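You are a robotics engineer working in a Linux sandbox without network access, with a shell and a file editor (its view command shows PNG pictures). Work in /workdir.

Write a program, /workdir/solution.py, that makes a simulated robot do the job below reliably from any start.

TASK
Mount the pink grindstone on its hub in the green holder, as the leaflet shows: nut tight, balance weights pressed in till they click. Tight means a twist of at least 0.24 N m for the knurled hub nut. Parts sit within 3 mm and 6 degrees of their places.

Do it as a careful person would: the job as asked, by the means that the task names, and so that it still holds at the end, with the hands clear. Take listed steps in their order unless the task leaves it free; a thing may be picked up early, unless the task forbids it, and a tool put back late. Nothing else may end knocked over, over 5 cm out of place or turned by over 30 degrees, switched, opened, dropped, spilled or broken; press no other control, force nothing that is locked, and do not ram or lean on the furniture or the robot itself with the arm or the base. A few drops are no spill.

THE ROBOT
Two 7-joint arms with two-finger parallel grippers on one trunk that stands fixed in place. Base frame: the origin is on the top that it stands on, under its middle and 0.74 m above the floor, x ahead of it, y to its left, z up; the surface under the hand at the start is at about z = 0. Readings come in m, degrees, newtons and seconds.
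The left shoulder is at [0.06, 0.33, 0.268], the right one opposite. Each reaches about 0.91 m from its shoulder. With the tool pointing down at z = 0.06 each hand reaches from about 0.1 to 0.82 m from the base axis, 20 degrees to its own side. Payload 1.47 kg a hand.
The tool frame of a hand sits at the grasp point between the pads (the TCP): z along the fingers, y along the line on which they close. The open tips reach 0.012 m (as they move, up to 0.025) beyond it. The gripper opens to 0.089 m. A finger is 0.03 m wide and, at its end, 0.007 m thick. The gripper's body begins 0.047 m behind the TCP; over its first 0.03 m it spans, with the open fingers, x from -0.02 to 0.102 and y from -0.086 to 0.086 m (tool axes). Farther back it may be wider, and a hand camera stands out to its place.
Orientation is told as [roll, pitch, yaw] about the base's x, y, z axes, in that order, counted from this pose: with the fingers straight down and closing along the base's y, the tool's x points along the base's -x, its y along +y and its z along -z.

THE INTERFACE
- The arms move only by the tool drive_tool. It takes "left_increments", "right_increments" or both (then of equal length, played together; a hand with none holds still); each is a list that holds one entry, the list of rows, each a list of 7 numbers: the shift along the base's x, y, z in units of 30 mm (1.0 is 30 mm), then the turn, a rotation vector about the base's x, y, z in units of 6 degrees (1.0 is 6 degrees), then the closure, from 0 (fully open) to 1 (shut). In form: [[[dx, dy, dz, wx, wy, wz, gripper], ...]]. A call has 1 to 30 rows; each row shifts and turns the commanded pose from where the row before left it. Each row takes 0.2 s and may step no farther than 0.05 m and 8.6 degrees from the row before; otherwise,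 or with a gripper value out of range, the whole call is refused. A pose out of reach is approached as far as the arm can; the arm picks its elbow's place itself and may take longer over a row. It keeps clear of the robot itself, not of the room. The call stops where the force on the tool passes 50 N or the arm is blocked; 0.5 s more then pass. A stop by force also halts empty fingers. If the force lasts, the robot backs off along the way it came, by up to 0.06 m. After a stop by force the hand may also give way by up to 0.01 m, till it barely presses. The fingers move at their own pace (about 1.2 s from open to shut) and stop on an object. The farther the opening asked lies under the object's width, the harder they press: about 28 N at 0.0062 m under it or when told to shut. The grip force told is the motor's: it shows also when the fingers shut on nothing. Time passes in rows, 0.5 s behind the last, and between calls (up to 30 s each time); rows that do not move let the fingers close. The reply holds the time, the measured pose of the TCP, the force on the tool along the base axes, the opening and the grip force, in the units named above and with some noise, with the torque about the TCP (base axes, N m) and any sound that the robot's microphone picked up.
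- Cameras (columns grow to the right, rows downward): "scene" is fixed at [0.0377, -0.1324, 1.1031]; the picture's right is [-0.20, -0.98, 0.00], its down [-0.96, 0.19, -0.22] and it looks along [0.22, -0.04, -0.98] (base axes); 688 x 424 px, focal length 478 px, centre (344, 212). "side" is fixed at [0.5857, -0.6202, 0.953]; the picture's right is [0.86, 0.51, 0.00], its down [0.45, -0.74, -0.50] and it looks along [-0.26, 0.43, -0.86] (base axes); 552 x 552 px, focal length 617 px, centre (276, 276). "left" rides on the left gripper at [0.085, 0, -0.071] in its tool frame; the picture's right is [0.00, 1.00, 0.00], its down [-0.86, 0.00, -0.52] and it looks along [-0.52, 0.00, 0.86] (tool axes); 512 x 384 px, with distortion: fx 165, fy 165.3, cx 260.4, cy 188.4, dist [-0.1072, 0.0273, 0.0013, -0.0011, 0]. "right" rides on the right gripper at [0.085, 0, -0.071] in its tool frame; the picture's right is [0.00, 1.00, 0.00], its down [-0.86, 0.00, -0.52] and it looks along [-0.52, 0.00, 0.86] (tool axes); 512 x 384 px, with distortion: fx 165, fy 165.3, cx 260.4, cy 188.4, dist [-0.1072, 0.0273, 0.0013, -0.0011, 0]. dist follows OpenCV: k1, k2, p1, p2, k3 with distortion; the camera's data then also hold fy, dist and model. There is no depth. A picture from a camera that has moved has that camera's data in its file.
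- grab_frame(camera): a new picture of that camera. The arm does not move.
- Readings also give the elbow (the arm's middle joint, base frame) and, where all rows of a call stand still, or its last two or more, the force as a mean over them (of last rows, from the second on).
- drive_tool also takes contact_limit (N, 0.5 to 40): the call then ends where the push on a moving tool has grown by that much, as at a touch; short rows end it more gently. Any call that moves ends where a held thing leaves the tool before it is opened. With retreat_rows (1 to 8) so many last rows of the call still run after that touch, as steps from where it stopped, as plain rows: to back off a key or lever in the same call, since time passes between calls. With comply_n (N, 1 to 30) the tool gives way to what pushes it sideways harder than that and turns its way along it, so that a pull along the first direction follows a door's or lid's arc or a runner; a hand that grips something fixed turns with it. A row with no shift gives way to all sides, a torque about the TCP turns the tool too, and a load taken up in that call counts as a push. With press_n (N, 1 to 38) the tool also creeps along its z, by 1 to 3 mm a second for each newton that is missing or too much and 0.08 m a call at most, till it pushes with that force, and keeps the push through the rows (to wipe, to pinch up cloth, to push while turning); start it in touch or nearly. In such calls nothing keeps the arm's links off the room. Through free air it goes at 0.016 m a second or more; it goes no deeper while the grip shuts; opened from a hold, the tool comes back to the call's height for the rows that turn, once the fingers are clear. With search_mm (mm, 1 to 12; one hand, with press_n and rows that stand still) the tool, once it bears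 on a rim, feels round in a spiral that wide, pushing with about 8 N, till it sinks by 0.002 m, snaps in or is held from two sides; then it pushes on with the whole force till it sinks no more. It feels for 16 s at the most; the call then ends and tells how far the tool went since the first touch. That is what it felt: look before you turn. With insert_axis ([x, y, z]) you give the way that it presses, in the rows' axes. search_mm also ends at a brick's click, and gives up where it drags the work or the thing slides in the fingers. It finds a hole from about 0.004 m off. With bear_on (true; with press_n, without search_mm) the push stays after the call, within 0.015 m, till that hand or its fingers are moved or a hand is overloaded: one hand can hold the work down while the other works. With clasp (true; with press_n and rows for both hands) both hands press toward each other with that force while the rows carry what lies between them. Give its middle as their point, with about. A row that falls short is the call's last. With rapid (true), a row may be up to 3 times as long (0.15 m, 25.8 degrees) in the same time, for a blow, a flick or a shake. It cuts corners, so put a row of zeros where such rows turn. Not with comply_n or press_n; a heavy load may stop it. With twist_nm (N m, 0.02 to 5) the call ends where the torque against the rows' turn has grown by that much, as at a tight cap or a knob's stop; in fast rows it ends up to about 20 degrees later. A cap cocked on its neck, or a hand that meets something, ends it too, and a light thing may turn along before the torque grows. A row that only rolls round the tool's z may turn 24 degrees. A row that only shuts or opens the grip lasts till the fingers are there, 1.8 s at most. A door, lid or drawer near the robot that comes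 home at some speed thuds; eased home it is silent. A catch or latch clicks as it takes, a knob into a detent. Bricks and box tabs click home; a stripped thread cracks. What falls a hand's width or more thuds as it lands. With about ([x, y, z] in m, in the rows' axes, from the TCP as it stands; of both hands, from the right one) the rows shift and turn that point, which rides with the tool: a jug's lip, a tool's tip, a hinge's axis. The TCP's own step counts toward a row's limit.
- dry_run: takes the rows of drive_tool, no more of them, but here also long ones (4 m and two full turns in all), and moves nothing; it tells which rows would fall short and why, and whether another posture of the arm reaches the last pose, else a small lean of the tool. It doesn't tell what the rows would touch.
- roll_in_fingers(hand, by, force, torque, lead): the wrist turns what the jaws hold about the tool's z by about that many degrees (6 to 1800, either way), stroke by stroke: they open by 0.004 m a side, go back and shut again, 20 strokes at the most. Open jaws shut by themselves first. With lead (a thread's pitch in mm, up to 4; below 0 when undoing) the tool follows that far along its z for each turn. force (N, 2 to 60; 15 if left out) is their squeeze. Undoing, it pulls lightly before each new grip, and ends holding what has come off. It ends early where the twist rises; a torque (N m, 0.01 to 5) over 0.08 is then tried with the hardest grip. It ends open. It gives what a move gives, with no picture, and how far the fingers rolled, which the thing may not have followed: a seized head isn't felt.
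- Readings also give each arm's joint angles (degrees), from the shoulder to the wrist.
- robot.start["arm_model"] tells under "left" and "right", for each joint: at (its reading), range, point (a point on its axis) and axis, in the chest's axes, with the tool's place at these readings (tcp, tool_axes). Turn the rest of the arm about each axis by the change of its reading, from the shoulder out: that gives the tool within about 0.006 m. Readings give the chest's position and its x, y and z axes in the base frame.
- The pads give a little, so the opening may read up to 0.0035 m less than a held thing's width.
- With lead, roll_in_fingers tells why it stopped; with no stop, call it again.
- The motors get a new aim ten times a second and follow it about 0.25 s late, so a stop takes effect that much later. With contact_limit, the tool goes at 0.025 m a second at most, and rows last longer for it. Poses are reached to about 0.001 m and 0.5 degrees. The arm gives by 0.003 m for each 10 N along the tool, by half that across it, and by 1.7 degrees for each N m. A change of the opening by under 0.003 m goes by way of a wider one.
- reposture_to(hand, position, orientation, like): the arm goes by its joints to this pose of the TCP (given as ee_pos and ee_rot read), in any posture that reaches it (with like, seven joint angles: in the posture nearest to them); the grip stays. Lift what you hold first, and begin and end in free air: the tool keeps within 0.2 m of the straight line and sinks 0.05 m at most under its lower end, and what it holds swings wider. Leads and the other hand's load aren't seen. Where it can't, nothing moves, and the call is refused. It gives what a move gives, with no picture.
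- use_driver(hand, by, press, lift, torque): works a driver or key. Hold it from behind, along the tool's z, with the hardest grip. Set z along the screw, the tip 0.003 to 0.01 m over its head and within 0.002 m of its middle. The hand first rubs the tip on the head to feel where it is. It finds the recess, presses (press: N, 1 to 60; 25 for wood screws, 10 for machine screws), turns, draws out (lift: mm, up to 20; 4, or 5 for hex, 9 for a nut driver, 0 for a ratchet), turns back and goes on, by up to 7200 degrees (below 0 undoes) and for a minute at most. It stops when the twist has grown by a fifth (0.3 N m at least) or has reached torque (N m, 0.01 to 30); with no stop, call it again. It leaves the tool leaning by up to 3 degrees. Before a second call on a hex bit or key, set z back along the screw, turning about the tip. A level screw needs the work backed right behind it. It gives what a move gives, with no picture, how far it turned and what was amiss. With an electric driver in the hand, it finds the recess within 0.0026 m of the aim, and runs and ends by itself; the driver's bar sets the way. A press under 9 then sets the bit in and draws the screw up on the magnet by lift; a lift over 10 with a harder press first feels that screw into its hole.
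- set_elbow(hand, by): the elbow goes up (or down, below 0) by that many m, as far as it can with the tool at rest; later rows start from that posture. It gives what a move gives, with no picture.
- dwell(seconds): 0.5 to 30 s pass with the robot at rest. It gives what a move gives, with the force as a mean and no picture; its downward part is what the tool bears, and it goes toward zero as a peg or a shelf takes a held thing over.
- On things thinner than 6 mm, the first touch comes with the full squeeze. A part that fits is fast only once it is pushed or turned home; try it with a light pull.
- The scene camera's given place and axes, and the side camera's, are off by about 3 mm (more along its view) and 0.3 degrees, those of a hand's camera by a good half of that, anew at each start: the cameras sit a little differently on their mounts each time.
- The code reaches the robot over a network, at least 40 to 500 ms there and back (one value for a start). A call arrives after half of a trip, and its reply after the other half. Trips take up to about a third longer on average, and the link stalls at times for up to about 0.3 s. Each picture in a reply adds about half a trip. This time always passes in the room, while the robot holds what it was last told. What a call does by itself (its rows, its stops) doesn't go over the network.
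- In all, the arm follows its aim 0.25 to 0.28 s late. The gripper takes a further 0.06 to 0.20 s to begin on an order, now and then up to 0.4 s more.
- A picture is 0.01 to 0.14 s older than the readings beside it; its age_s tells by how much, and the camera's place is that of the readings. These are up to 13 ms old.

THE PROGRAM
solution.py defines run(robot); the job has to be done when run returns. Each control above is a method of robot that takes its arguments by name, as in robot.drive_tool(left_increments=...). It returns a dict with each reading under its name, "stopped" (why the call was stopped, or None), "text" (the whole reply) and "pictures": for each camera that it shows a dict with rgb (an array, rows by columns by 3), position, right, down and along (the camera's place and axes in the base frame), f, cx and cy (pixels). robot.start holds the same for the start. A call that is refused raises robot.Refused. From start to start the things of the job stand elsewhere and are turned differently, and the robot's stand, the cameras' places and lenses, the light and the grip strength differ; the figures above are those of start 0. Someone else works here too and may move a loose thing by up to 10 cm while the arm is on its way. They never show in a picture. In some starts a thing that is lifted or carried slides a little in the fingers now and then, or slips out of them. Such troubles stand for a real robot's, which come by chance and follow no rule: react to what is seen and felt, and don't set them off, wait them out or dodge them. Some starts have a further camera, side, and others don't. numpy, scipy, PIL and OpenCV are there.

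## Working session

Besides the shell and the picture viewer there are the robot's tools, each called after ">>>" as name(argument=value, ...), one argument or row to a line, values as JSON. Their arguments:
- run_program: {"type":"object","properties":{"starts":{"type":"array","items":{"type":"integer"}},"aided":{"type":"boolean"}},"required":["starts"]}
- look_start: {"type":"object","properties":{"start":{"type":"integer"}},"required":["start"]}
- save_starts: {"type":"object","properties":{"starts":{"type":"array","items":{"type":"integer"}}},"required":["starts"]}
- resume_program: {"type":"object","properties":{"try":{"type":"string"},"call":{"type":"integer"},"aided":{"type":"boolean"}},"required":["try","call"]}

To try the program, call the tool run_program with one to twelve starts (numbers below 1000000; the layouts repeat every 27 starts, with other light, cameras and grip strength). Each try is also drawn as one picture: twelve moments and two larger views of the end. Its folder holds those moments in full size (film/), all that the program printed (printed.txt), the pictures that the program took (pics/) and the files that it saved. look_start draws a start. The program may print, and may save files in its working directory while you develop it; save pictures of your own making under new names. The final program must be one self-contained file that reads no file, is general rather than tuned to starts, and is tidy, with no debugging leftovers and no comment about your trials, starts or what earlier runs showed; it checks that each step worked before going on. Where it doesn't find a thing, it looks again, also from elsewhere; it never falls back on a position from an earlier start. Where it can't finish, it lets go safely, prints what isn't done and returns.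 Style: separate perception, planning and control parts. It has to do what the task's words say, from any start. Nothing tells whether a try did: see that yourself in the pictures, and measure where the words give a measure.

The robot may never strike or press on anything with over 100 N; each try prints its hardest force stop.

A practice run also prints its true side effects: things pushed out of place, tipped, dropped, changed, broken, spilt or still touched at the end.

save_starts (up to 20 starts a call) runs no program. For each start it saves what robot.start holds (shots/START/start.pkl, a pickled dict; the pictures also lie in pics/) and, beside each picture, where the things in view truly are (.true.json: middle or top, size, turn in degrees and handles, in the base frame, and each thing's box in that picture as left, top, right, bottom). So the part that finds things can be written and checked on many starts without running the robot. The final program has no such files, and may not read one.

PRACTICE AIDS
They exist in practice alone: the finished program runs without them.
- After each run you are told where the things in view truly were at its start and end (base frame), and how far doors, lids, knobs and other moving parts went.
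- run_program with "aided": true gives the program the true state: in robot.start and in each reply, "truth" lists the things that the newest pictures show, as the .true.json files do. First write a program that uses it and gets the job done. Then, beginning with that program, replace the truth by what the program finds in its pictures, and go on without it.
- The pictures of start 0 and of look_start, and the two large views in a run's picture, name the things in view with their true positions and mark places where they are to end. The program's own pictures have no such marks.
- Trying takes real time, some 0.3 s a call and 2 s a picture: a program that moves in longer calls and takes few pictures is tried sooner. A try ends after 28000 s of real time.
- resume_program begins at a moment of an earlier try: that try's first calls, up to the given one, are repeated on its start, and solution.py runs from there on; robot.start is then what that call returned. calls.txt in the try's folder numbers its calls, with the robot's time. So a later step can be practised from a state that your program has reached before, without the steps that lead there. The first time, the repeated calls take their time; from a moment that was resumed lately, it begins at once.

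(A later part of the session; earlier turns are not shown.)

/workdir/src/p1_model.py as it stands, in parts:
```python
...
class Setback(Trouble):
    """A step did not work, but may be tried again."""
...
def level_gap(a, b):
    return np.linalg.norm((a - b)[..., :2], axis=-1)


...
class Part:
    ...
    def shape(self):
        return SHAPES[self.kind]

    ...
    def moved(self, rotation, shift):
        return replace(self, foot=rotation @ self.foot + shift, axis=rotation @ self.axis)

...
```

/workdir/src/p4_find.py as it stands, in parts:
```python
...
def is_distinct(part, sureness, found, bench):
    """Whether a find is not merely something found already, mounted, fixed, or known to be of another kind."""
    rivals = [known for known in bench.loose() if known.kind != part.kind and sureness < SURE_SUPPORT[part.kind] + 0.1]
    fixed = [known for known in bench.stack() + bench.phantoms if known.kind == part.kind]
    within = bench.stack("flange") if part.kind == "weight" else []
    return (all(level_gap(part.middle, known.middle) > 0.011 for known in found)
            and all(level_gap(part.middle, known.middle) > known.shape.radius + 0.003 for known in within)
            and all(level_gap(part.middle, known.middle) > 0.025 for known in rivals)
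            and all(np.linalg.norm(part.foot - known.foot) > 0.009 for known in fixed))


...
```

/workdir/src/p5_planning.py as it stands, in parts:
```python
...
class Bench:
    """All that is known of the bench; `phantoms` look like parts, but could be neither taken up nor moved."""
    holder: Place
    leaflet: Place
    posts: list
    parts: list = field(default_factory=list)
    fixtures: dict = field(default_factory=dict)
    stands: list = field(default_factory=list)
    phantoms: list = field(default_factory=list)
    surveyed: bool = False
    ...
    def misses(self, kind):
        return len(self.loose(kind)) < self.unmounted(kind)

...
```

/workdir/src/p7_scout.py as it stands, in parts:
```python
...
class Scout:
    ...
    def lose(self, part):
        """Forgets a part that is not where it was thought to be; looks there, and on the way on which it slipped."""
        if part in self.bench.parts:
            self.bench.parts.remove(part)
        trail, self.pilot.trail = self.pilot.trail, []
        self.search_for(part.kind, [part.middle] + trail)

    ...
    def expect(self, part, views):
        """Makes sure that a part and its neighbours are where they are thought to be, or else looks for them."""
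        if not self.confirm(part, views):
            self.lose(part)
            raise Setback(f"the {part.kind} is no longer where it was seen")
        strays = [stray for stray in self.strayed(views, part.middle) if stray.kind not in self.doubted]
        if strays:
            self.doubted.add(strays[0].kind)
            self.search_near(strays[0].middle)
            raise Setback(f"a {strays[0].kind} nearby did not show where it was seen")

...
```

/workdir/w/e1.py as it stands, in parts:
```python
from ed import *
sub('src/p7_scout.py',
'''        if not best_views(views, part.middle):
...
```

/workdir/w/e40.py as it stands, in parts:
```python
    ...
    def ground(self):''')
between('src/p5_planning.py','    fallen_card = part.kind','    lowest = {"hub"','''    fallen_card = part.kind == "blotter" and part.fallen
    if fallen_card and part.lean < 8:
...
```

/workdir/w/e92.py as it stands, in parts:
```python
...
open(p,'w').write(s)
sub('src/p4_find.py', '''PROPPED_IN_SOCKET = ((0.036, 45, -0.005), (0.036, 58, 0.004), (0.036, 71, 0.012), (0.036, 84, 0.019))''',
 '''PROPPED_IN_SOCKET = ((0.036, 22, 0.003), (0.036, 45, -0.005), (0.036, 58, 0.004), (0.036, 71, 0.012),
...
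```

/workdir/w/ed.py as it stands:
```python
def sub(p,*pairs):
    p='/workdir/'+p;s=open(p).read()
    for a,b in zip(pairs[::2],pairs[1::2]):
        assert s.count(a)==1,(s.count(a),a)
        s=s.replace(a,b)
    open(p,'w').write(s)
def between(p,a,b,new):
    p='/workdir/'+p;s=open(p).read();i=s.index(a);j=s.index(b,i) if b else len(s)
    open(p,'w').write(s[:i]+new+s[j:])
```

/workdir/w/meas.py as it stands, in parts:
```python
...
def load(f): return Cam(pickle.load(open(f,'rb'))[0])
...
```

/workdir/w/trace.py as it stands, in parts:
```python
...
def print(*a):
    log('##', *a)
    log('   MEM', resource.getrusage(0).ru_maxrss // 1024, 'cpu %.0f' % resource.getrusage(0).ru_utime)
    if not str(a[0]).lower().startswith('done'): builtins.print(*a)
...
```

```bash
cd /workdir; for s in 151 154 155; do echo == $s; grep -E '^(>>|<<|##|CALIB)|FIT' runs/049_start$s/log.txt | cut -c1-420 | head -32; done
```

```text
== 151
CALIB (Place(origin=array([ 0.2801, -0.125 ,  0.    ]), yaw=np.float64(0.028148457223244917)), {'left': array([ 0.0002, -0.0008, -0.0016, -0.4554, -0.0279, -0.1471]), 'right': array([ 0.0002, -0.0011,  0.0048, -0.2957, -0.2878,  0.0848])}, np.float64(0.7278924810323238))
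   FIT fit_fallen hub [296.8 321.9  36.1] ax [27.8 43.4] s0.43 ERR [  7.5   9.  -14. ] tilt 0 yaw 113.0
   FIT fit_fallen hub [-75.2 109.6   9.5] ax [  0.  -32.9] s0.00 ERR [-381.2 -249.2    2.7] tilt 0 yaw 113.0
   FIT fit_fallen hub [84.8 97.6  9.5] ax [  0.  -32.9] s0.00 ERR [-221.2 -261.2    2.7] tilt 0 yaw 113.0
   FIT fit_fallen hub [360.3  38.7   9.5] ax [ -8.6 -31.7] s0.40 ERR [  49.1 -319.4    2.7] tilt 0 yaw 113.0
   FIT fit_fallen hub [675.2 381.6  36.1] ax [ 34.7 -38.1] s0.27 ERR [390.1  19.7 -14. ] tilt 0 yaw 113.0
   FIT fit_fallen nut [ 217.3 -246.3   14.5] ax [38.7 42.2] s0.29 ERR [1.4 1.4 4.5] tilt 0 yaw 68.0
   FIT fit_fallen nut [-79.2  36.8  14.5] ax [  0.  -57.3] s0.00 ERR [-301.2  268.8    4.5] tilt 0 yaw 68.0
   FIT fit_fallen nut [462.5  98.8  14.5] ax [-57.1   4.1] s0.36 ERR [231.5 340.4   4.5] tilt 0 yaw 68.0
   FIT fit_fallen nut [-67.2 116.8  14.5] ax [  0.  -57.3] s0.00 ERR [-289.2  348.8    4.5] tilt 0 yaw 68.0
   FIT fit_fallen nut [431.2 -85.1  14.5] ax [-55.5  14.1] s0.15 ERR [200.4 158.1   4.5] tilt 0 yaw 68.0
   FIT fit_fallen weight [ 352.3 -118.5    6. ] ax [57.3 -0.7] s0.71 ERR [-0.2  0.3  0. ] tilt 90 yaw 90.0
   FIT fit_fallen weight [209.4 -33.1   6. ] ax [-39.2  41.8] s0.38 ERR [-5.4  5.3 -6. ] tilt 0 yaw -173.0
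   FIT fit_fallen weight [ 135.3 -488.1    6. ] ax [-25.1 -51.5] s0.47 ERR [-3.8 -7.4 -6. ] tilt 0 yaw -173.0
   FIT fit_fallen weight [ 191.6 -297.3    6. ] ax [ -0.9 -57.3] s0.29 ERR [ 57.5 182.2  -6. ] tilt 0 yaw -173.0
>> note [[stone [ 345.  -351.4   30. ] ax [0. 0.]; blotter [229.1  39.8  20. ] ax [0. 0.]; blotter [245.8 134.4  20. ] ax [0. 0.]; flange [361.4  38.8   0. ] ax [0. 0.]; hub [306.3 338.9   0. ] ax [0. 0.]; nut [ 221.8 -240.6    0. ] ax [0. 0.]; weight [206.8 -29.9   0. ] ax [0. 0.]; weight [ 133.6 -491.8    0. ] ax [0. 0.]; weight [ 352.3 -118.5    6. ] ax [57.3 -0.7]]]
>> grasp [hub [306.3 338.9   0. ] ax [0. 0.]; right [306. 304. 180.] yaw -90 pitch 15 c0.4; hub [-12.7   0.   55.7] ax [14.8  0. ]]
   FIT confirm hub [306.4 339.    0. ] ax [0. 0.] s0.60 ERR [ 0.4  0.  -0.5] tilt 0 yaw 113.0
   FIT confirm hub [306.1 338.9   0. ] ax [0. 0.] s0.59 ERR [ 0.1 -0.1 -0.5] tilt 0 yaw 113.0
<< grasp True
   FIT check_grip hub [ 279.8 -124.8  122.6] ax [ 0.2 -0.1] s0.53 ERR [-0.1  0.1  2.1] tilt 0 yaw 146.0
   FIT check_grip hub [ 280.  -125.1   57.4] ax [-0.  -0.4] s0.50 ERR [ 0.  -0.3  1.9] tilt 1 yaw 146.0
<< rise 0.0154
<< rise 0.0154
>> release [right]
<< release hub [ 280.3 -125.1   44.6] ax [-0.4  0.1]
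>> inspect [hub; 0.0320]
   FIT inspect hub [ 279.9 -125.1   31.5] ax [ 0.7 -0.4] s0.59 ERR [ 0.3 -0.4 -0. ] tilt 0 yaw 89.0
<< inspect True
## Done: hub into the holder.
== 154
CALIB (Place(origin=array([ 0.2864, -0.1733,  0.    ]), yaw=np.float64(45.05894563294402)), {'left': array([-0.0019, -0.0004, -0.0023, -0.2534,  0.1934, -0.1112]), 'right': array([ 0.0007, -0.001 , -0.0015, -0.0901, -0.2171, -0.2951])}, np.float64(0.7290006683018239))
   FIT fit_fallen nut [130.4 420.7  14.5] ax [57.  -5.3] s0.06 ERR [-206.6  874.8    4.5] tilt 0 yaw 119.0
   FIT fit_fallen nut [365.4  38.6  14.5] ax [41.6 39.4] s0.22 ERR [ 25.9 499.8   4.5] tilt 0 yaw 119.0
   FIT fit_fallen nut [405.4  25.3  14.5] ax [-33.6 -46.4] s0.23 ERR [ 54.1 473.    4.5] tilt 0 yaw 119.0
   FIT fit_fallen nut [337.4 222.5  14.5] ax [ 53.6 -20.2] s0.31 ERR [ -0.1 674.4   4.5] tilt 0 yaw 119.0
>> note [[stone [ 426.8 -285.4   30. ] ax [0. 0.]; blotter [ 85.  173.5  20. ] ax [0. 0.]; blotter [147.2 100.2  20. ] ax [0. 0.]; flange [ 184.4 -223.5    0. ] ax [0. 0.]; hub [ 98.1 -74.4  -0. ] ax [0. 0.]; nut [ 347.  -455.3    0. ] ax [0. 0.]; weight [355.2 -48.4   0. ] ax [0. 0.]; weight [ 265.5 -435.9    0. ] ax [0. 0.]; weight [ 459.3 -496.7    0. ] ax [0. 0.]]]
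>> grasp [hub [ 98.1 -74.4  -0. ] ax [0. 0.]; left [ 98. -74. 177.] yaw 120 pitch 0 c0.2; hub [-0.   0.  53.9] ax [0. 0.]]
   FIT confirm hub [ 97.9 -75.2  -0. ] ax [0. 0.] s0.62 ERR [-0.1 -1.2 -0.5] tilt 0 yaw -75.0
   FIT confirm hub [ 98.1 -75.   -0. ] ax [0. 0.] s0.64 ERR [ 0.1 -1.  -0.5] tilt 0 yaw -75.0
<< grasp True
   FIT check_grip hub [ 285.2 -173.3  123.8] ax [ 0.  -0.1] s0.46 ERR [ 0.2 -0.3  0.3] tilt 0 yaw -75.0
   FIT check_grip hub [ 285.8 -173.7   58.2] ax [-0.   0.2] s0.48 ERR [-0.2 -0.5 -0.3] tilt 0 yaw -75.0
<< rise 0.0161
<< rise 0.0131
>> release [left]
<< release hub [ 287.1 -173.5   43.3] ax [-0.5  0.1]
>> inspect [hub; 0.0320]
   FIT inspect hub [ 285.9 -173.7   30.3] ax [-0.4 -0.2] s0.64 ERR [-0.4  0.2 -1.2] tilt 0 yaw -45.0
<< inspect True
## Done: hub into the holder.
== 155
CALIB (Place(origin=array([ 0.2864, -0.1025,  0.    ]), yaw=np.float64(45.03151281600397)), {'left': array([ 0.0001, -0.0023, -0.0019, -0.0033,  0.0101, -0.0278]), 'right': array([ 0.0002, -0.0022, -0.0024, -0.1604, -0.0597, -0.0605])}, np.float64(0.7536389502336587))
   FIT fit_fallen hub [  96.1 -398.6    9.5] ax [  0.  -32.9] s0.00 ERR [  53.1 -256.4    2.7] tilt 0 yaw -29.0
   FIT fit_fallen hub [  42.1 -142.6    9.5] ax [  0.  -32.9] s0.00 ERR [-0.9 -0.4  2.7] tilt 0 yaw -29.0
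   FIT fit_fallen hub [206.1 266.8  29. ] ax [57.  -5.3] s0.51 ERR [197.5 425.6  -6. ] tilt 0 yaw -29.0
   FIT fit_fallen hub [-41.9 -46.6   9.5] ax [  0.  -32.9] s0.00 ERR [-84.9  95.6   2.7] tilt 0 yaw -29.0
   FIT fit_fallen hub [ 137.  -281.4    9.5] ax [-32.7  -3.4] s0.33 ERR [  74.3 -121.4    2.7] tilt 0 yaw -29.0
   FIT fit_fallen nut [364.3 -20.4  14.5] ax [-24. -52.] s0.37 ERR [-2.5 -2.6  4.5] tilt 0 yaw -138.0
>> note [[stone [ 440.9 -200.5   30. ] ax [0. 0.]; blotter [ 38.5 202.8  20. ] ax [0. 0.]; blotter [ 94.7 124.9  20. ] ax [0. 0.]; flange [256.5 286.1   0. ] ax [0. 0.]; hub [  42.7 -161.9    0. ] ax [0. 0.]; nut [363.1 -25.7   0. ] ax [0. 0.]; weight [243.8 -14.    0. ] ax [0. 0.]; weight [ 357.6 -415.8    0. ] ax [0. 0.]; weight [ 317.4 -330.     0. ] ax [0. 0.]]]
>> feel_way [left [  67. -137.  180.] yaw 45 pitch 15 c0.5]
<< feel_way True
>> grasp [hub [  42.7 -161.9    0. ] ax [0. 0.]; left [  67. -137.  180.] yaw -135 pitch -15 c0.5; hub [12.7  0.  55.7] ax [-14.8   0. ]]
   FIT confirm hub [  43.9 -161.8    0. ] ax [0. 0.] s0.54 ERR [ 0.9  0.2 -0.5] tilt 0 yaw -29.0
   FIT confirm hub [  40.1 -164.9    0. ] ax [0. 0.] s0.12 ERR [26.1 54.1 -0.5] tilt 0 yaw -29.0
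   FIT confirm hub [  40.1 -164.9    0. ] ax [0. 0.] s0.12 ERR [26.1 54.1 -0.5] tilt 0 yaw -29.0
>> search_near [[ 0.0439 -0.1618  0.0345]]
   FIT fit_fallen hub [  31.7 -209.7   36.1] ax [-45.3 -24.5] s0.32 ERR [ -9.6  -5.4 -14. ] tilt 0 yaw -29.0
   FIT find_propped hub [ 284.3 -111.8   38.4] ax [-20.1   7.7] s0.27 ERR [258.2 111.9  35.4] tilt 0 yaw -29.0
>> note [[hub [  13.7 -218.7    0. ] ax [0. 0.]]]
## Setback: the hub is no longer where it was seen.
>> grasp [hub [  13.7 -218.7    0. ] ax [0. 0.]; right [  33. -146.  181.] yaw -105 pitch -30 c1.8; hub [25.1  0.  52.8] ax [-28.6   0. ]]
   FIT confirm hub [  13.  -219.3    0. ] ax [0. 0.] s0.43 ERR [-1.  -0.3 -0.5] tilt 0 yaw -29.0
   FIT confirm hub [  14.1 -217.7    0. ] ax [0. 0.] s0.49 ERR [ 0.1  1.3 -0.5] tilt 0 yaw -29.0
## Setback: the hub slipped out of the right hand.
>> release [right]
<< release hub [  28.9 -160.9  103.4] ax [ 0.5 -0.3]
>> search_near [[ 0.0292 -0.1611  0.1379]]
>> note [[hub [  14.8 -213.     0. ] ax [0. 0.]]]
>> grasp [hub [  14.8 -213.     0. ] ax [0. 0.]; right [  34. -140.  181.] yaw -105 pitch -30 c1.7; hub [25.1  0.  52.8] ax [-28.6   0. ]]
   FIT confirm hub [  14.4 -213.2    0. ] ax [0. 0.] s0.40 ERR [-0.6 -0.2 -0.5] tilt 0 yaw -26.0
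   FIT confirm hub [  15.  -212.6    0. ] ax [0. 0.] s0.49 ERR [ 0.   0.4 -0.5] tilt 0 yaw -26.0
<< grasp True
   FIT check_grip hub [ 285.8 -102.   122.9] ax [-0.2 -0.1] s0.43 ERR [-0.4 -0.   0.4] tilt 0 yaw -26.0
```

```bash
cd /workdir; python3 - <<'EOF'
from PIL import Image
import glob
M=Image.new('RGB',(460*4,283*2))
for r,s in enumerate((151,154)):
    fs=sorted(glob.glob(f'runs/048_start{s}/film/*.png'))
    print(fs[:6])
    for i,f in enumerate([fs[0],fs[2],fs[3],fs[4]]): M.paste(Image.open(f).convert('RGB').resize((460,283)),(460*i,283*r))
M.save('w/m.png')
EOF
ls runs/048_start151/pics | grep png | head -30 | tr '\n' ' '; echo; ls runs/048_start154/pics | grep png | head -30 | tr '\n' ' '; cat runs/048_start154/pics/003*.json
```

```text
['runs/048_start151/film/00_0s.png', 'runs/048_start151/film/01_23s.png', 'runs/048_start151/film/02_59s.png', 'runs/048_start151/film/03_108s.png', 'runs/048_start151/film/04_141s.png', 'runs/048_start151/film/05_206s.png']
['runs/048_start154/film/00_0s.png', 'runs/048_start154/film/01_24s.png', 'runs/048_start154/film/02_49s.png', 'runs/048_start154/film/03_107s.png', 'runs/048_start154/film/04_151s.png', 'runs/048_start154/film/05_199s.png']
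000_left.png 000_right.png 000_scene.png 000_side.png 003_left.png 007_left.png 011_left.png 015_left.png 019_left.png 022_left.png 027_right.png 032_right.png 036_right.png 039_right.png 043_right.png 047_right.png 054_right.png 059_right.png 064_right.png 067_right.png 071_right.png 078_left.png 082_left.png 094_left.png 098_left.png 109_left.png 113_left.png 119_right.png 123_right.png 132_right.png 
000_left.png 000_right.png 000_scene.png 000_side.png 005_left.png 010_left.png 013_left.png 017_left.png 021_left.png 024_left.png 028_right.png 033_right.png 037_right.png 041_right.png 044_right.png 048_right.png 055_left.png 060_left.png 065_left.png 068_left.png 072_left.png 076_left.png 080_left.png 090_left.png 095_left.png 110_left.png 114_left.png 120_right.png 124_right.png 133_right.png cat: 'runs/048_start154/pics/003*.json': No such file or directory
```

View /workdir/w/m.png

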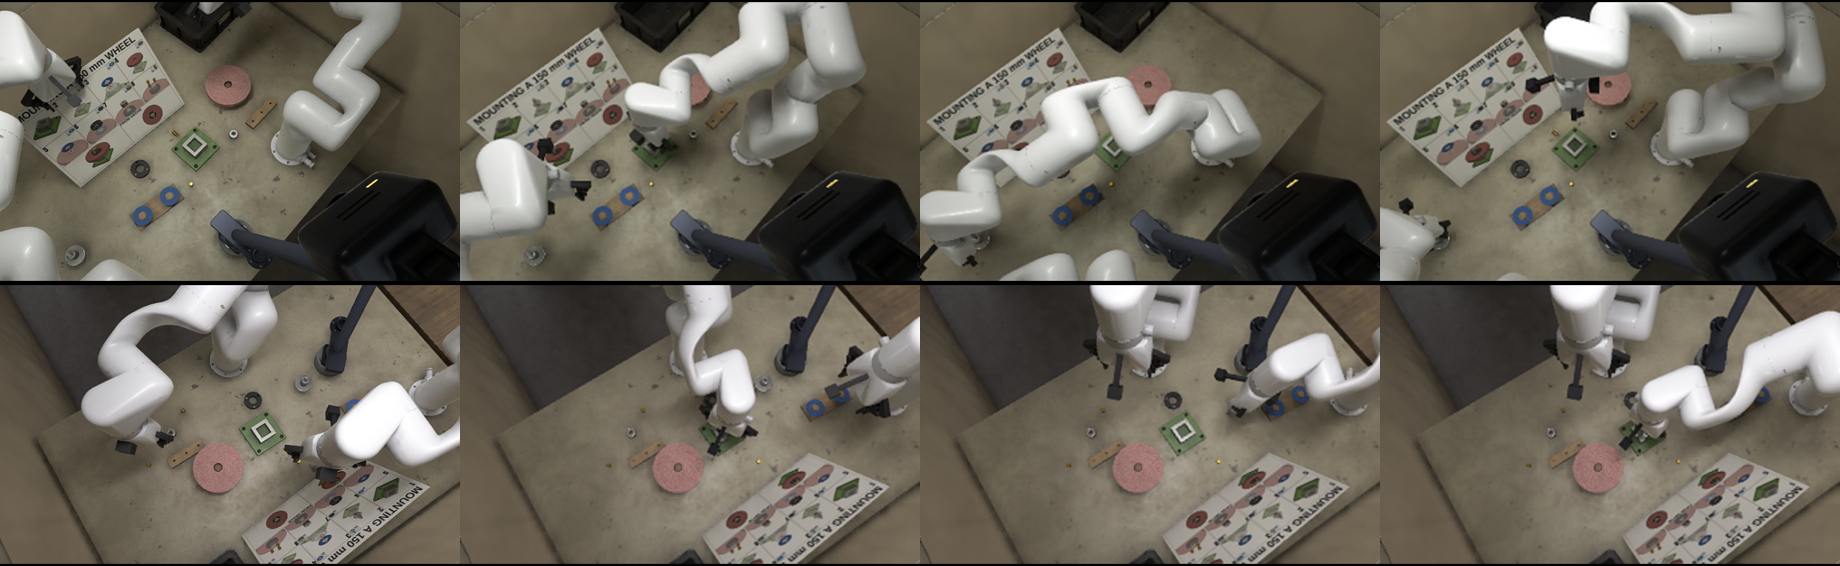

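```bash
cd /workdir; cat runs/048_start155/pics/080_right.json; echo; for f in 080_right 086_left 092_right 096_right 138_left 142_left; do python3 -c "
import json;d=json.load(open('runs/048_start155/pics/$f.json'));print('$f',[round(x,3) for x in d['position']],[round(x,2) for x in d['along']])"; done; grep -E 'view|repos' runs/049_start155/log.txt | head -40 | cut -c1-120
```

```text
{"position": [0.1972, 0.1582, 0.1316], "right": [-0.9068, 0.4218, 0.0017], "down": [0.1518, 0.3226, 0.9343], "along": [0.3934, 0.8474, -0.3565], "f": 165.0, "cx": 260.4, "cy": 188.4, "fy": 165.3, "dist": [-0.1072, 0.0273, 0.0013, -0.0011, 0], "model": "radial", "age_s": 0.028}
080_right [0.197, 0.158, 0.132] [0.39, 0.85, -0.36]
086_left [0.208, 0.344, 0.24] [0.11, 0.43, -0.9]
092_right [0.182, 0.208, 0.241] [0.0, -0.44, -0.9]
096_right [0.331, 0.139, 0.241] [-0.1, -0.17, -0.98]
138_left [0.14, -0.067, 0.227] [-0.51, -0.51, -0.69]
142_left [0.128, -0.079, 0.155] [-0.51, -0.51, -0.69]
   view 0 scene find_bench
   view 1 right find_bench
   view 2 left find_bench
   view 3 side find_bench
      3.6 repos l  [ 68.1 116.7 191.4] [0.0, 4.8, -15.0] F [-0.4, 1.0, -0.1] Mz 0.01 w 0.0888 0.0 dq0 
   view 4 left survey/look_over/look_from
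      6.3 repos l  [188.   48.9 191.7] [0.2, 5.2, 29.9] F [0.3, 0.0, 0.2] Mz 0.01 w 0.0888 0.0 dq0 
   view 5 left survey/look_over/look_from
      9.6 repos l  [ 347.9 -119.1  104.9] [0.1, 0.3, -15.0] F [0.3, -0.2, 0.2] Mz 0.01 w 0.0888 0.0 dq0 
   view 6 left survey/circle_holder
     13.7 repos l  [ 289.6 -103.3  104.4] [-0.1, -0.1, 75.2] F [0.4, 0.0, 1.0] Mz -0.02 w 0.0888 0.1 dq1 
   view 7 left survey/circle_holder
     17.7 repos l  [231.3 -87.8 104.9] [0.0, 0.1, 164.8] F [-0.7, -0.4, 0.6] Mz -0.02 w 0.0888 0.1 dq5 
   view 8 left survey/circle_holder
     21.6 repos l  [ 289.4 -103.5  105. ] [-0.2, 0.2, -104.9] F [0.0, 0.0, -0.6] Mz 0.01 w 0.0888 0.1 dq2 
   view 9 left survey/circle_holder
     25.5 repos r  [ 533.9 -433.   191.9] [0.0, 5.0, -60.1] F [0.2, -0.2, 0.2] Mz 0.0 w 0.0888 0.0 dq1 
   view 10 right survey/look_over/look_from
     30.4 repos l  [195.3  96.7 308. ] [0.1, 0.2, 119.8] F [-0.8, 0.6, -0.5] Mz -0.02 w 0.0888 0.1 dq1 
     31.7 repos r  [ 435.6 -306.4  191.5] [0.1, 4.8, -45.4] F [-0.1, 0.0, 0.8] Mz -0.03 w 0.0888 0.2 dq1 
   view 11 right survey/look_over/look_from
     34.6 repos r  [ 346.8 -119.   105.5] [-0.1, -0.1, -14.8] F [-0.1, 0.3, 0.2] Mz 0.03 w 0.0888 0.1 dq1 
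   view 12 right survey/circle_holder
     38.4 repos r  [ 288.9 -103.2  105.1] [-0.2, -0.1, -90.2] F [-0.4, 0.0, 0.7] Mz -0.02 w 0.0888 0.1 dq0 
   view 13 right survey/circle_holder
     42.5 repos r  [ 229.7 -103.4  105. ] [0.2, 0.2, -180.0] F [-0.3, -0.6, -0.3] Mz -0.03 w 0.0888 0.1 dq2 
   view 14 right survey/circle_holder
     46.3 repos r  [ 289.9 -103.8  104.7] [0.0, 0.1, 89.9] F [0.0, -0.8, -0.4] Mz 0.04 w 0.0888 0.1 dq3 
   view 15 right survey/circle_holder
     78.2 repos r  [ 238.7 -264.9  388. ] [0.0, 0.2, -159.9] F [-0.3, -0.6, -0.1] Mz -0.02 w 0.0888 0.0 dq1 
   REFUSED reposture_to {'hand': 'left', 'position': [0.06749138825750217, -0.13715965281567716, 0.18005216272026528], '
     79.6 repos l  [106.3  63.9 308.1] [-0.2, 0.1, 100.0] F [-0.1, 0.2, -0.7] Mz 0.03 w 0.0387 0.1 dq2 
   REFUSED reposture_to {'hand': 'left', 'position': [0.06749138825750217, -0.13715965281567716, 0.18005216272026528], '
     97.4 repos l  [  67.8 -134.   304.1] [0.7, 14.8, 46.3] F [-0.3, -0.4, -0.6] Mz -0.02 w 0.0391 0.1 dq2 
    101.6 repos l  [  67.5 -137.2  179.7] [-0.1, -15.2, -135.1] F [0.0, 0.7, 0.3] Mz -0.03 w 0.0384 0.1 dq7 
   view 16 left persist/mount_hub/fetch/take_up/grasp
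   view 17 left persist/mount_hub/fetch/take_up/grasp
    111.6 repos l  [205.2 207.9 388.5] [0.0, 0.3, 140.2] F [-0.4, 0.0, 0.5] Mz 0.02 w 0.039 0.1 dq1 
    114.4 repos r  [  83.5 -105.2  161.6] [-0.2, 4.7, -14.8] F [1.0, 0.4, -0.5] Mz -0.01 w 0.0888 0.0 dq1 
   view 18 right persist/mount_hub/fetch/take_up/grasp/expect/lose/search_for/search_near/look_from
```

```bash
cd /workdir/w; cat > e95.py <<'EOF'
from ed import *
sub('src/p4_find.py',
'''            and all(level_gap(part.middle, known.middle) > 0.025 for known in rivals)
            and all(np.linalg.norm(part.foot - known.foot) > 0.009 for known in fixed))
''','''            and all(level_gap(part.middle, known.middle) > max(1.5 * min(part.shape.radius, known.shape.radius), 0.025)
                    for known in rivals)
            and all(np.linalg.norm(part.middle - known.middle) > 0.009 for known in fixed))
''')
sub('src/p7_scout.py',
'''            self.lose(part)
            raise Setback(f"the {part.kind} is no longer where it was seen")
''','''            self.lose(part)
            if self.bench.misses(part.kind):
                self.bench.phantoms.append(part)
            raise Setback(f"the {part.kind} is no longer where it was seen")
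''')
sub('src/p5_planning.py',
'''`phantoms` look like parts, but could be neither taken up nor moved."""''',
'''`phantoms` looked like parts, but could not be taken up."""''')
EOF
python3 e95.py; cd ..; awk 'length>120' src/*; w/build.sh w/dbg.py w/trace.py; df -h /workdir | tail -1
```

```text
2662 solution.py
/dev/vda        252G   13G   69G  16% /
```

>>> run_program(
  starts=[161,162,164,165,166,167,168,169,170,171,172,173],
  aided=true,
)

```text
start 161: the simulator could not run this start; take another

start 162: the program ran to its end; ended at 771 s after 389 calls; force stops 0; side effects: none; picture: runs/050_start162/film.png
truly, at the start (base frame, m): wheel hub middle [0.425, -0.079, 0.035], turned 134.0 degrees; blue card blotter middle [0.428, 0.16, 0.021], turned -83.0 degrees; pink grindstone middle [0.395, -0.31, 0.038], turned -81.0 degrees; blue card blotter middle [0.441, 0.065, 0.021], turned -83.0 degrees; outer flange middle [0.225, -0.016, 0.006], turned 105.0 degrees; knurled hub nut middle [0.301, -0.582, 0.01], turned 59.0 degrees; brass balance weight middle [0.17, -0.195, 0.012], turned 155.0 degrees; brass balance weight middle [0.141, -0.408, 0.012], turned 80.0 degrees; brass balance weight middle [0.392, -0.19, 0.012], turned -22.0 degrees; leaflet middle [0.64, -0.178, 0.133], turned -87.0 degrees; blotter board middle [0.434, 0.112, 0.013], turned -83.0 degrees; wheel rest middle [0.395, -0.31, 0.019], turned -81.0 degrees; weight block middle [0.255, -0.41, 0.007], turned -90.0 degrees; black crate middle [0.67, -0.585, 0.052], turned -87.0 degrees
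truly, at the end (base frame, m): wheel hub middle [0.33, -0.175, 0.066], turned -179.0 degrees; blue card blotter middle [0.33, -0.175, 0.073], turned -143.0 degrees; pink grindstone middle [0.33, -0.176, 0.065], turned -56.0 degrees; blue card blotter middle [0.329, -0.176, 0.056], turned -91.0 degrees; outer flange middle [0.33, -0.175, 0.08], turned 78.0 degrees; knurled hub nut middle [0.33, -0.175, 0.095], turned 58.0 degrees; brass balance weight middle [0.315, -0.191, 0.091], turned -82.0 degrees; brass balance weight middle [0.351, -0.18, 0.091], turned 113.0 degrees; brass balance weight middle [0.324, -0.154, 0.091], turned -19.0 degrees; wheel rest middle [0.395, -0.31, 0.019], turned -81.0 degrees; weight block middle [0.255, -0.41, 0.007], turned -90.0 degrees

start 164: the program ran to its end; ended at 778 s after 421 calls; force stops 0; side effects: none; picture: runs/050_start164/film.png
truly, at the start (base frame, m): wheel hub middle [0.421, -0.044, 0.035], turned -145.0 degrees; blue card blotter middle [0.293, 0.267, 0.021], turned -61.0 degrees; pink grindstone middle [0.362, -0.323, 0.038], turned -106.0 degrees; blue card blotter middle [0.339, 0.183, 0.021], turned -61.0 degrees; outer flange middle [0.188, 0.202, 0.006], turned 58.0 degrees; knurled hub nut middle [0.304, 0.074, 0.01], turned 124.0 degrees; brass balance weight middle [0.219, -0.182, 0.012], turned 92.0 degrees; brass balance weight middle [0.31, -0.182, 0.012], turned -170.0 degrees; brass balance weight middle [0.239, -0.095, 0.012], turned 129.0 degrees; wheel rest middle [0.362, -0.323, 0.019], turned -106.0 degrees; leaflet middle [0.634, -0.065, 0.133], turned -84.0 degrees; weight block middle [0.255, -0.31, 0.007], turned -90.0 degrees; black crate middle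 [0.67, -0.485, 0.052], turned -87.0 degrees; blotter board middle [0.316, 0.225, 0.013], turned -61.0 degrees
truly, at the end (base frame, m): wheel hub middle [0.33, -0.075, 0.066], turned 180.0 degrees; blue card blotter middle [0.33, -0.075, 0.056], turned -136.0 degrees; pink grindstone middle [0.33, -0.075, 0.065], turned -101.0 degrees; blue card blotter middle [0.33, -0.075, 0.073], turned -121.0 degrees; outer flange middle [0.33, -0.076, 0.08], turned 80.0 degrees; knurled hub nut middle [0.33, -0.075, 0.095], turned 118.0 degrees; brass balance weight middle [0.323, -0.055, 0.091], turned 161.0 degrees; brass balance weight middle [0.316, -0.092, 0.091], turned 162.0 degrees; brass balance weight middle [0.351, -0.08, 0.091], turned -79.0 degrees; weight block middle [0.255, -0.31, 0.007], turned -90.0 degrees; wheel rest middle [0.362, -0.323, 0.019], turned -107.0 degrees; blotter board middle [0.316, 0.225, 0.013], turned -61.0 degrees
Setback: the flange is no longer where it was seen.
Setback: the nut slipped out of the left hand.

start 165: the program ran to its end; ended at 1936 s after 936 calls; force stops 0; side effects: none; picture: runs/050_start165/film.png
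truly, at the start (base frame, m): wheel hub middle [0.22, 0.332, 0.035], turned 68.0 degrees; blue card blotter middle [0.417, 0.322, 0.021], turned -116.0 degrees; pink grindstone middle [0.352, -0.205, 0.038], turned -122.0 degrees; blue card blotter middle [0.376, 0.235, 0.021], turned -116.0 degrees; outer flange middle [0.329, 0.069, 0.006], turned -167.0 degrees; knurled hub nut middle [0.109, -0.139, 0.01], turned 11.0 degrees; brass balance weight middle [0.243, -0.005, 0.012], turned 71.0 degrees; brass balance weight middle [0.184, -0.115, 0.012], turned 120.0 degrees; brass balance weight middle [0.346, -0.35, 0.012], turned 64.0 degrees; wheel rest middle [0.352, -0.205, 0.019], turned -122.0 degrees; weight block middle [0.255, -0.31, 0.007], turned -90.0 degrees; blotter board middle [0.396, 0.278, 0.013], turned -116.0 degrees; leaflet middle [0.596, -0.073, 0.133], turned -92.0 degrees
truly, at the end (base frame, m): wheel hub middle [0.33, -0.075, 0.066], turned 0.0 degrees; blue card blotter middle [0.33, -0.074, 0.073], turned -161.0 degrees; pink grindstone middle [0.331, -0.075, 0.065], turned -106.0 degrees; blue card blotter middle [0.33, -0.074, 0.056], turned -160.0 degrees; outer flange middle [0.33, -0.075, 0.08], turned 180.0 degrees; knurled hub nut middle [0.33, -0.075, 0.095], turned 0.0 degrees; brass balance weight middle [0.349, -0.086, 0.091], turned -99.0 degrees; brass balance weight middle [0.311, -0.085, 0.091], turned 34.0 degrees; brass balance weight middle [0.33, -0.053, 0.091], turned 147.0 degrees; blotter board middle [0.396, 0.278, 0.013], turned -116.0 degrees; wheel rest middle [0.353, -0.205, 0.019], turned -122.0 degrees; weight block middle [0.255, -0.31, 0.007], turned -90.0 degrees
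Setback: the weight is no longer where it was seen.
Setback: the weight did not go into its hole.
Setback: the weight did not go into its hole.
Setback: the weight did not go into its hole.
Setback: the weight did not go into its hole.
Setback: the weight did not go into its hole.
Setback: the weight did not go into its hole.

start 166: the program ran to its end; ended at 718 s after 353 calls; force stops 0; side effects: none; picture: runs/050_start166/film.png
truly, at the start (base frame, m): wheel hub middle [0.247, 0.367, 0.035], turned 60.0 degrees; blue card blotter middle [0.408, 0.318, 0.021], turned -87.0 degrees; pink grindstone middle [0.335, -0.221, 0.038], turned -74.0 degrees; blue card blotter middle [0.413, 0.222, 0.021], turned -87.0 degrees; outer flange middle [0.183, 0.08, 0.006], turned 33.0 degrees; knurled hub nut middle [0.315, 0.043, 0.01], turned -157.0 degrees; brass balance weight middle [0.2, -0.411, 0.012], turned 138.0 degrees; brass balance weight middle [0.405, -0.37, 0.012], turned 67.0 degrees; brass balance weight middle [0.105, -0.225, 0.012], turned -14.0 degrees; wheel rest middle [0.335, -0.221, 0.019], turned -74.0 degrees; weight block middle [0.255, -0.31, 0.007], turned -90.0 degrees; leaflet middle [0.631, -0.075, 0.133], turned -98.0 degrees; blotter board middle [0.41, 0.27, 0.013], turned -87.0 degrees; black crate middle [0.67, -0.485, 0.052], turned -87.0 degrees
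truly, at the end (base frame, m): wheel hub middle [0.33, -0.075, 0.066], turned 2.0 degrees; blue card blotter middle [0.33, -0.075, 0.073], turned -146.0 degrees; pink grindstone middle [0.33, -0.075, 0.065], turned -72.0 degrees; blue card blotter middle [0.33, -0.075, 0.056], turned -162.0 degrees; outer flange middle [0.33, -0.075, 0.08], turned 3.0 degrees; knurled hub nut middle [0.33, -0.075, 0.095], turned 170.0 degrees; brass balance weight middle [0.349, -0.063, 0.091], turned -158.0 degrees; brass balance weight middle [0.311, -0.065, 0.091], turned -168.0 degrees; brass balance weight middle [0.332, -0.097, 0.091], turned -114.0 degrees; weight block middle [0.255, -0.31, 0.007], turned -90.0 degrees; wheel rest middle [0.335, -0.221, 0.019], turned -74.0 degrees

start 167: the program ran to its end; ended at 721 s after 358 calls; force stops 0; side effects: none; picture: runs/050_start167/film.png
truly, at the start (base frame, m): wheel hub middle [0.256, -0.047, 0.035], turned -19.0 degrees; blue card blotter middle [0.171, 0.128, 0.021], turned -73.0 degrees; pink grindstone middle [0.563, -0.324, 0.038], turned -17.0 degrees; blue card blotter middle [0.198, 0.036, 0.021], turned -73.0 degrees; outer flange middle [0.122, -0.032, 0.006], turned -5.0 degrees; knurled hub nut middle [0.19, -0.123, 0.01], turned 6.0 degrees; brass balance weight middle [0.494, -0.129, 0.012], turned -71.0 degrees; brass balance weight middle [0.343, -0.047, 0.012], turned -32.0 degrees; brass balance weight middle [0.412, -0.073, 0.012], turned 11.0 degrees; weight block middle [0.47, -0.393, 0.007], turned -45.0 degrees; wheel rest middle [0.563, -0.324, 0.019], turned -17.0 degrees; leaflet middle [0.587, 0.044, 0.133], turned -47.0 degrees; blotter board middle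 [0.185, 0.082, 0.013], turned -73.0 degrees
truly, at the end (base frame, m): wheel hub middle [0.357, -0.173, 0.066], turned -47.0 degrees; blue card blotter middle [0.357, -0.173, 0.056], turned -105.0 degrees; pink grindstone middle [0.357, -0.173, 0.065], turned -18.0 degrees; blue card blotter middle [0.357, -0.173, 0.073], turned -106.0 degrees; outer flange middle [0.357, -0.174, 0.08], turned 39.0 degrees; knurled hub nut middle [0.357, -0.173, 0.095], turned -10.0 degrees; brass balance weight middle [0.335, -0.177, 0.091], turned -76.0 degrees; brass balance weight middle [0.365, -0.153, 0.091], turned -52.0 degrees; brass balance weight middle [0.37, -0.191, 0.091], turned -99.0 degrees; blotter board middle [0.185, 0.082, 0.013], turned -73.0 degrees; weight block middle [0.47, -0.393, 0.007], turned -45.0 degrees

start 168: the program ran to its end; ended at 918 s after 442 calls; force stops 0; side effects: none; picture: runs/050_start168/film.png
truly, at the start (base frame, m): wheel hub middle [0.443, -0.076, 0.035], turned 82.0 degrees; blue card blotter middle [0.289, 0.267, 0.021], turned -123.0 degrees; pink grindstone middle [0.406, -0.228, 0.038], turned -92.0 degrees; blue card blotter middle [0.237, 0.187, 0.021], turned -123.0 degrees; outer flange middle [0.381, 0.051, 0.006], turned 39.0 degrees; knurled hub nut middle [0.221, -0.203, 0.01], turned 10.0 degrees; brass balance weight middle [0.153, -0.167, 0.012], turned 49.0 degrees; brass balance weight middle [0.304, -0.345, 0.012], turned -87.0 degrees; brass balance weight middle [0.191, -0.088, 0.012], turned 72.0 degrees; leaflet middle [0.64, -0.025, 0.133], turned -92.0 degrees; wheel rest middle [0.406, -0.228, 0.019], turned -92.0 degrees; weight block middle [0.255, -0.31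, 0.007], turned -90.0 degrees; blotter board middle [0.263, 0.227, 0.013], turned -123.0 degrees
truly, at the end (base frame, m): wheel hub middle [0.33, -0.075, 0.066], turned -2.0 degrees; blue card blotter middle [0.33, -0.075, 0.056], turned -161.0 degrees; pink grindstone middle [0.33, -0.075, 0.065], turned -85.0 degrees; blue card blotter middle [0.33, -0.075, 0.073], turned 174.0 degrees; outer flange middle [0.33, -0.075, 0.08], turned 37.0 degrees; knurled hub nut middle [0.33, -0.075, 0.095], turned 120.0 degrees; brass balance weight middle [0.344, -0.092, 0.091], turned 13.0 degrees; brass balance weight middle [0.339, -0.055, 0.091], turned -17.0 degrees; brass balance weight middle [0.309, -0.078, 0.091], turned 66.0 degrees; blotter board middle [0.263, 0.227, 0.013], turned -123.0 degrees; weight block middle [0.255, -0.31, 0.007], turned -90.0 degrees; wheel rest middle [0.406, -0.228, 0.019], turned -91.0 degrees
Setback: the nut slipped out of the left hand.

start 169: the program ran to its end; ended at 675 s after 358 calls; force stops 0; side effects: none; picture: runs/050_start169/film.png
truly, at the start (base frame, m): wheel hub middle [0.441, 0.088, 0.035], turned 70.0 degrees; blue card blotter middle [0.477, 0.292, 0.021], turned -125.0 degrees; pink grindstone middle [0.399, -0.308, 0.038], turned -86.0 degrees; blue card blotter middle [0.422, 0.213, 0.021], turned -125.0 degrees; outer flange middle [0.183, 0.081, 0.006], turned 56.0 degrees; knurled hub nut middle [0.461, -0.075, 0.01], turned -66.0 degrees; brass balance weight middle [0.416, -0.028, 0.012], turned 163.0 degrees; brass balance weight middle [0.346, -0.205, 0.012], turned 1.0 degrees; brass balance weight middle [0.425, -0.139, 0.012], turned -45.0 degrees; wheel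 rest middle [0.399, -0.308, 0.019], turned -86.0 degrees; weight block middle [0.255, -0.31, 0.007], turned -90.0 degrees; blotter board middle [0.45, 0.252, 0.013], turned -125.0 degrees; leaflet middle [0.647, -0.057, 0.133], turned -90.0 degrees; black crate middle [0.67, -0.485, 0.052], turned -87.0 degrees
truly, at the end (base frame, m): wheel hub middle [0.33, -0.075, 0.066], turned 1.0 degrees; blue card blotter middle [0.33, -0.075, 0.073], turned -154.0 degrees; pink grindstone middle [0.33, -0.075, 0.065], turned -79.0 degrees; blue card blotter middle [0.33, -0.076, 0.056], turned -137.0 degrees; outer flange middle [0.331, -0.075, 0.08], turned 28.0 degrees; knurled hub nut middle [0.33, -0.075, 0.095], turned -76.0 degrees; brass balance weight middle [0.309, -0.074, 0.091], turned -47.0 degrees; brass balance weight middle [0.341, -0.094, 0.091], turned 32.0 degrees; brass balance weight middle [0.342, -0.057, 0.091], turned 45.0 degrees; weight block middle [0.255, -0.31, 0.007], turned -90.0 degrees; wheel rest middle [0.399, -0.307, 0.019], turned -86.0 degrees; blotter board middle [0.45, 0.252, 0.013], turned -125.0 degrees

start 170: the program ran to its end; ended at 774 s after 362 calls; force stops 0; side effects: none; picture: runs/050_start170/film.png
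truly, at the start (base frame, m): wheel hub middle [0.359, 0.399, 0.035], turned 25.0 degrees; blue card blotter middle [0.262, 0.235, 0.021], turned -108.0 degrees; pink grindstone middle [0.323, -0.284, 0.038], turned -88.0 degrees; blue card blotter middle [0.233, 0.144, 0.021], turned -108.0 degrees; outer flange middle [0.169, 0.038, 0.006], turned 19.0 degrees; knurled hub nut middle [0.182, -0.184, 0.01], turned -146.0 degrees; brass balance weight middle [0.178, -0.117, 0.012], turned 119.0 degrees; brass balance weight middle [0.339, -0.174, 0.012], turned 121.0 degrees; brass balance weight middle [0.43, -0.298, 0.012], turned 166.0 degrees; leaflet middle [0.644, -0.066, 0.133], turned -98.0 degrees; wheel rest middle [0.323, -0.284, 0.019], turned -88.0 degrees; weight block middle [0.255, -0.31, 0.007], turned -90.0 degrees; black crate middle [0.67, -0.485, 0.052], turned -87.0 degrees; blotter board middle [0.248, 0.19, 0.013], turned -108.0 degrees
truly, at the end (base frame, m): wheel hub middle [0.33, -0.075, 0.066], turned -2.0 degrees; blue card blotter middle [0.33, -0.075, 0.056], turned -169.0 degrees; pink grindstone middle [0.33, -0.075, 0.065], turned -90.0 degrees; blue card blotter middle [0.33, -0.075, 0.073], turned -124.0 degrees; outer flange middle [0.33, -0.075, 0.08], turned -28.0 degrees; knurled hub nut middle [0.33, -0.075, 0.095], turned -152.0 degrees; brass balance weight middle [0.352, -0.074, 0.091], turned 107.0 degrees; brass balance weight middle [0.32, -0.094, 0.091], turned 94.0 degrees; brass balance weight middle [0.318, -0.056, 0.091], turned -117.0 degrees; blotter board middle [0.248, 0.19, 0.013], turned -108.0 degrees; weight block middle [0.255, -0.31, 0.007], turned -90.0 degrees; wheel rest middle [0.324, -0.284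, 0.019], turned -88.0 degrees

start 171: the program ran to its end; ended at 690 s after 358 calls; force stops 0; side effects: none; picture: runs/050_start171/film.png
truly, at the start (base frame, m): wheel hub middle [0.294, -0.062, 0.035], turned -104.0 degrees; blue card blotter middle [0.144, 0.092, 0.021], turned -31.0 degrees; pink grindstone middle [0.525, -0.268, 0.038], turned -62.0 degrees; blue card blotter middle [0.226, 0.042, 0.021], turned -31.0 degrees; outer flange middle [0.207, -0.186, 0.006], turned -121.0 degrees; knurled hub nut middle [0.594, -0.334, 0.01], turned -158.0 degrees; brass balance weight middle [0.285, -0.323, 0.012], turned -103.0 degrees; brass balance weight middle [0.274, -0.23, 0.012], turned -8.0 degrees; brass balance weight middle [0.437, -0.128, 0.012], turned 101.0 degrees; leaflet middle [0.534, 0.056, 0.133], turned -49.0 degrees; weight block middle [0.47, -0.393, 0.007], turned -45.0 degrees; wheel rest middle [0.525, -0.268, 0.019], turned -62.0 degrees; blotter board middle [0.185, 0.067, 0.013], turned -31.0 degrees
truly, at the end (base frame, m): wheel hub middle [0.357, -0.173, 0.066], turned -137.0 degrees; blue card blotter middle [0.357, -0.174, 0.056], turned -108.0 degrees; pink grindstone middle [0.357, -0.174, 0.065], turned -90.0 degrees; blue card blotter middle [0.357, -0.174, 0.073], turned -92.0 degrees; outer flange middle [0.357, -0.173, 0.08], turned -108.0 degrees; knurled hub nut middle [0.357, -0.173, 0.095], turned -172.0 degrees; brass balance weight middle [0.374, -0.158, 0.091], turned -93.0 degrees; brass balance weight middle [0.362, -0.194, 0.091], turned 46.0 degrees; brass balance weight middle [0.337, -0.166, 0.091], turned -128.0 degrees; blotter board middle [0.185, 0.067, 0.013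], turned -31.0 degrees

start 172: the program ran to its end; ended at 780 s after 385 calls; force stops 0; side effects: none; picture: runs/050_start172/film.png
truly, at the start (base frame, m): wheel hub middle [0.203, 0.226, 0.035], turned -147.0 degrees; blue card blotter middle [0.433, 0.235, 0.021], turned -104.0 degrees; pink grindstone middle [0.369, -0.309, 0.038], turned -99.0 degrees; blue card blotter middle [0.41, 0.142, 0.021], turned -104.0 degrees; outer flange middle [0.279, 0.067, 0.006], turned -123.0 degrees; knurled hub nut middle [0.13, -0.104, 0.01], turned -11.0 degrees; brass balance weight middle [0.21, -0.262, 0.012], turned 159.0 degrees; brass balance weight middle [0.32, -0.198, 0.012], turned -134.0 degrees; brass balance weight middle [0.179, -0.137, 0.012], turned -69.0 degrees; wheel rest middle [0.369, -0.309, 0.019], turned -99.0 degrees; weight block middle [0.255, -0.31, 0.007], turned -90.0 degrees; blotter board middle [0.422, 0.189, 0.013], turned -104.0 degrees; leaflet middle [0.634, -0.068, 0.133], turned -94.0 degrees; black crate middle [0.67, -0.485, 0.052], turned -87.0 degrees
truly, at the end (base frame, m): wheel hub middle [0.33, -0.075, 0.066], turned 178.0 degrees; blue card blotter middle [0.33, -0.075, 0.056], turned -122.0 degrees; pink grindstone middle [0.33, -0.075, 0.065], turned -96.0 degrees; blue card blotter middle [0.33, -0.074, 0.073], turned -116.0 degrees; outer flange middle [0.33, -0.075, 0.08], turned -161.0 degrees; knurled hub nut middle [0.33, -0.075, 0.095], turned -76.0 degrees; brass balance weight middle [0.323, -0.055, 0.091], turned 165.0 degrees; brass balance weight middle [0.316, -0.092, 0.091], turned -173.0 degrees; brass balance weight middle [0.351, -0.08, 0.091], turned -91.0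 degrees; weight block middle [0.255, -0.31, 0.007], turned -90.0 degrees; wheel rest middle [0.369, -0.309, 0.019], turned -99.0 degrees; blotter board middle [0.422, 0.189, 0.013], turned -104.0 degrees
Setback: the nut slipped out of the left hand.

start 173: the program ran to its end; ended at 744 s after 376 calls; force stops 0; side effects: none; picture: runs/050_start173/film.png
truly, at the start (base frame, m): wheel hub middle [0.285, 0.159, 0.035], turned -95.0 degrees; blue card blotter middle [0.225, 0.03, 0.021], turned -25.0 degrees; pink grindstone middle [0.565, -0.278, 0.038], turned -47.0 degrees; blue card blotter middle [0.312, -0.01, 0.021], turned -25.0 degrees; outer flange middle [0.236, -0.213, 0.006], turned 66.0 degrees; knurled hub nut middle [0.589, -0.396, 0.01], turned -125.0 degrees; brass balance weight middle [0.194, -0.158, 0.012], turned 142.0 degrees; brass balance weight middle [0.457, -0.556, 0.012], turned -136.0 degrees; brass balance weight middle [0.316, -0.391, 0.012], turned 146.0 degrees; leaflet middle [0.581, 0.042, 0.133], turned -39.0 degrees; weight block middle [0.47, -0.393, 0.007], turned -45.0 degrees; wheel rest middle [0.565, -0.278, 0.019], turned -47.0 degrees; blotter board middle [0.269, 0.01, 0.013], turned -25.0 degrees
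truly, at the end (base frame, m): wheel hub middle [0.357, -0.173, 0.066], turned -136.0 degrees; blue card blotter middle [0.357, -0.174, 0.073], turned -41.0 degrees; pink grindstone middle [0.357, -0.173, 0.065], turned -51.0 degrees; blue card blotter middle [0.357, -0.173, 0.056], turned -10.0 degrees; outer flange middle [0.357, -0.173, 0.08], turned 96.0 degrees; knurled hub nut middle [0.357, -0.173, 0.095], turned -63.0 degrees; brass balance weight middle [0.379, -0.171, 0.091], turned 149.0 degrees; brass balance weight middle [0.344, -0.155, 0.091], turned -24.0 degrees; brass balance weight middle [0.348, -0.193, 0.091], turned 47.0 degrees; blotter board middle [0.269, 0.01, 0.013], turned -25.0 degrees; leaflet middle [0.581, 0.042, 0.133], turned -39.0 degrees; weight block middle [0.47, -0.393, 0.007], turned -45.0 degrees
```

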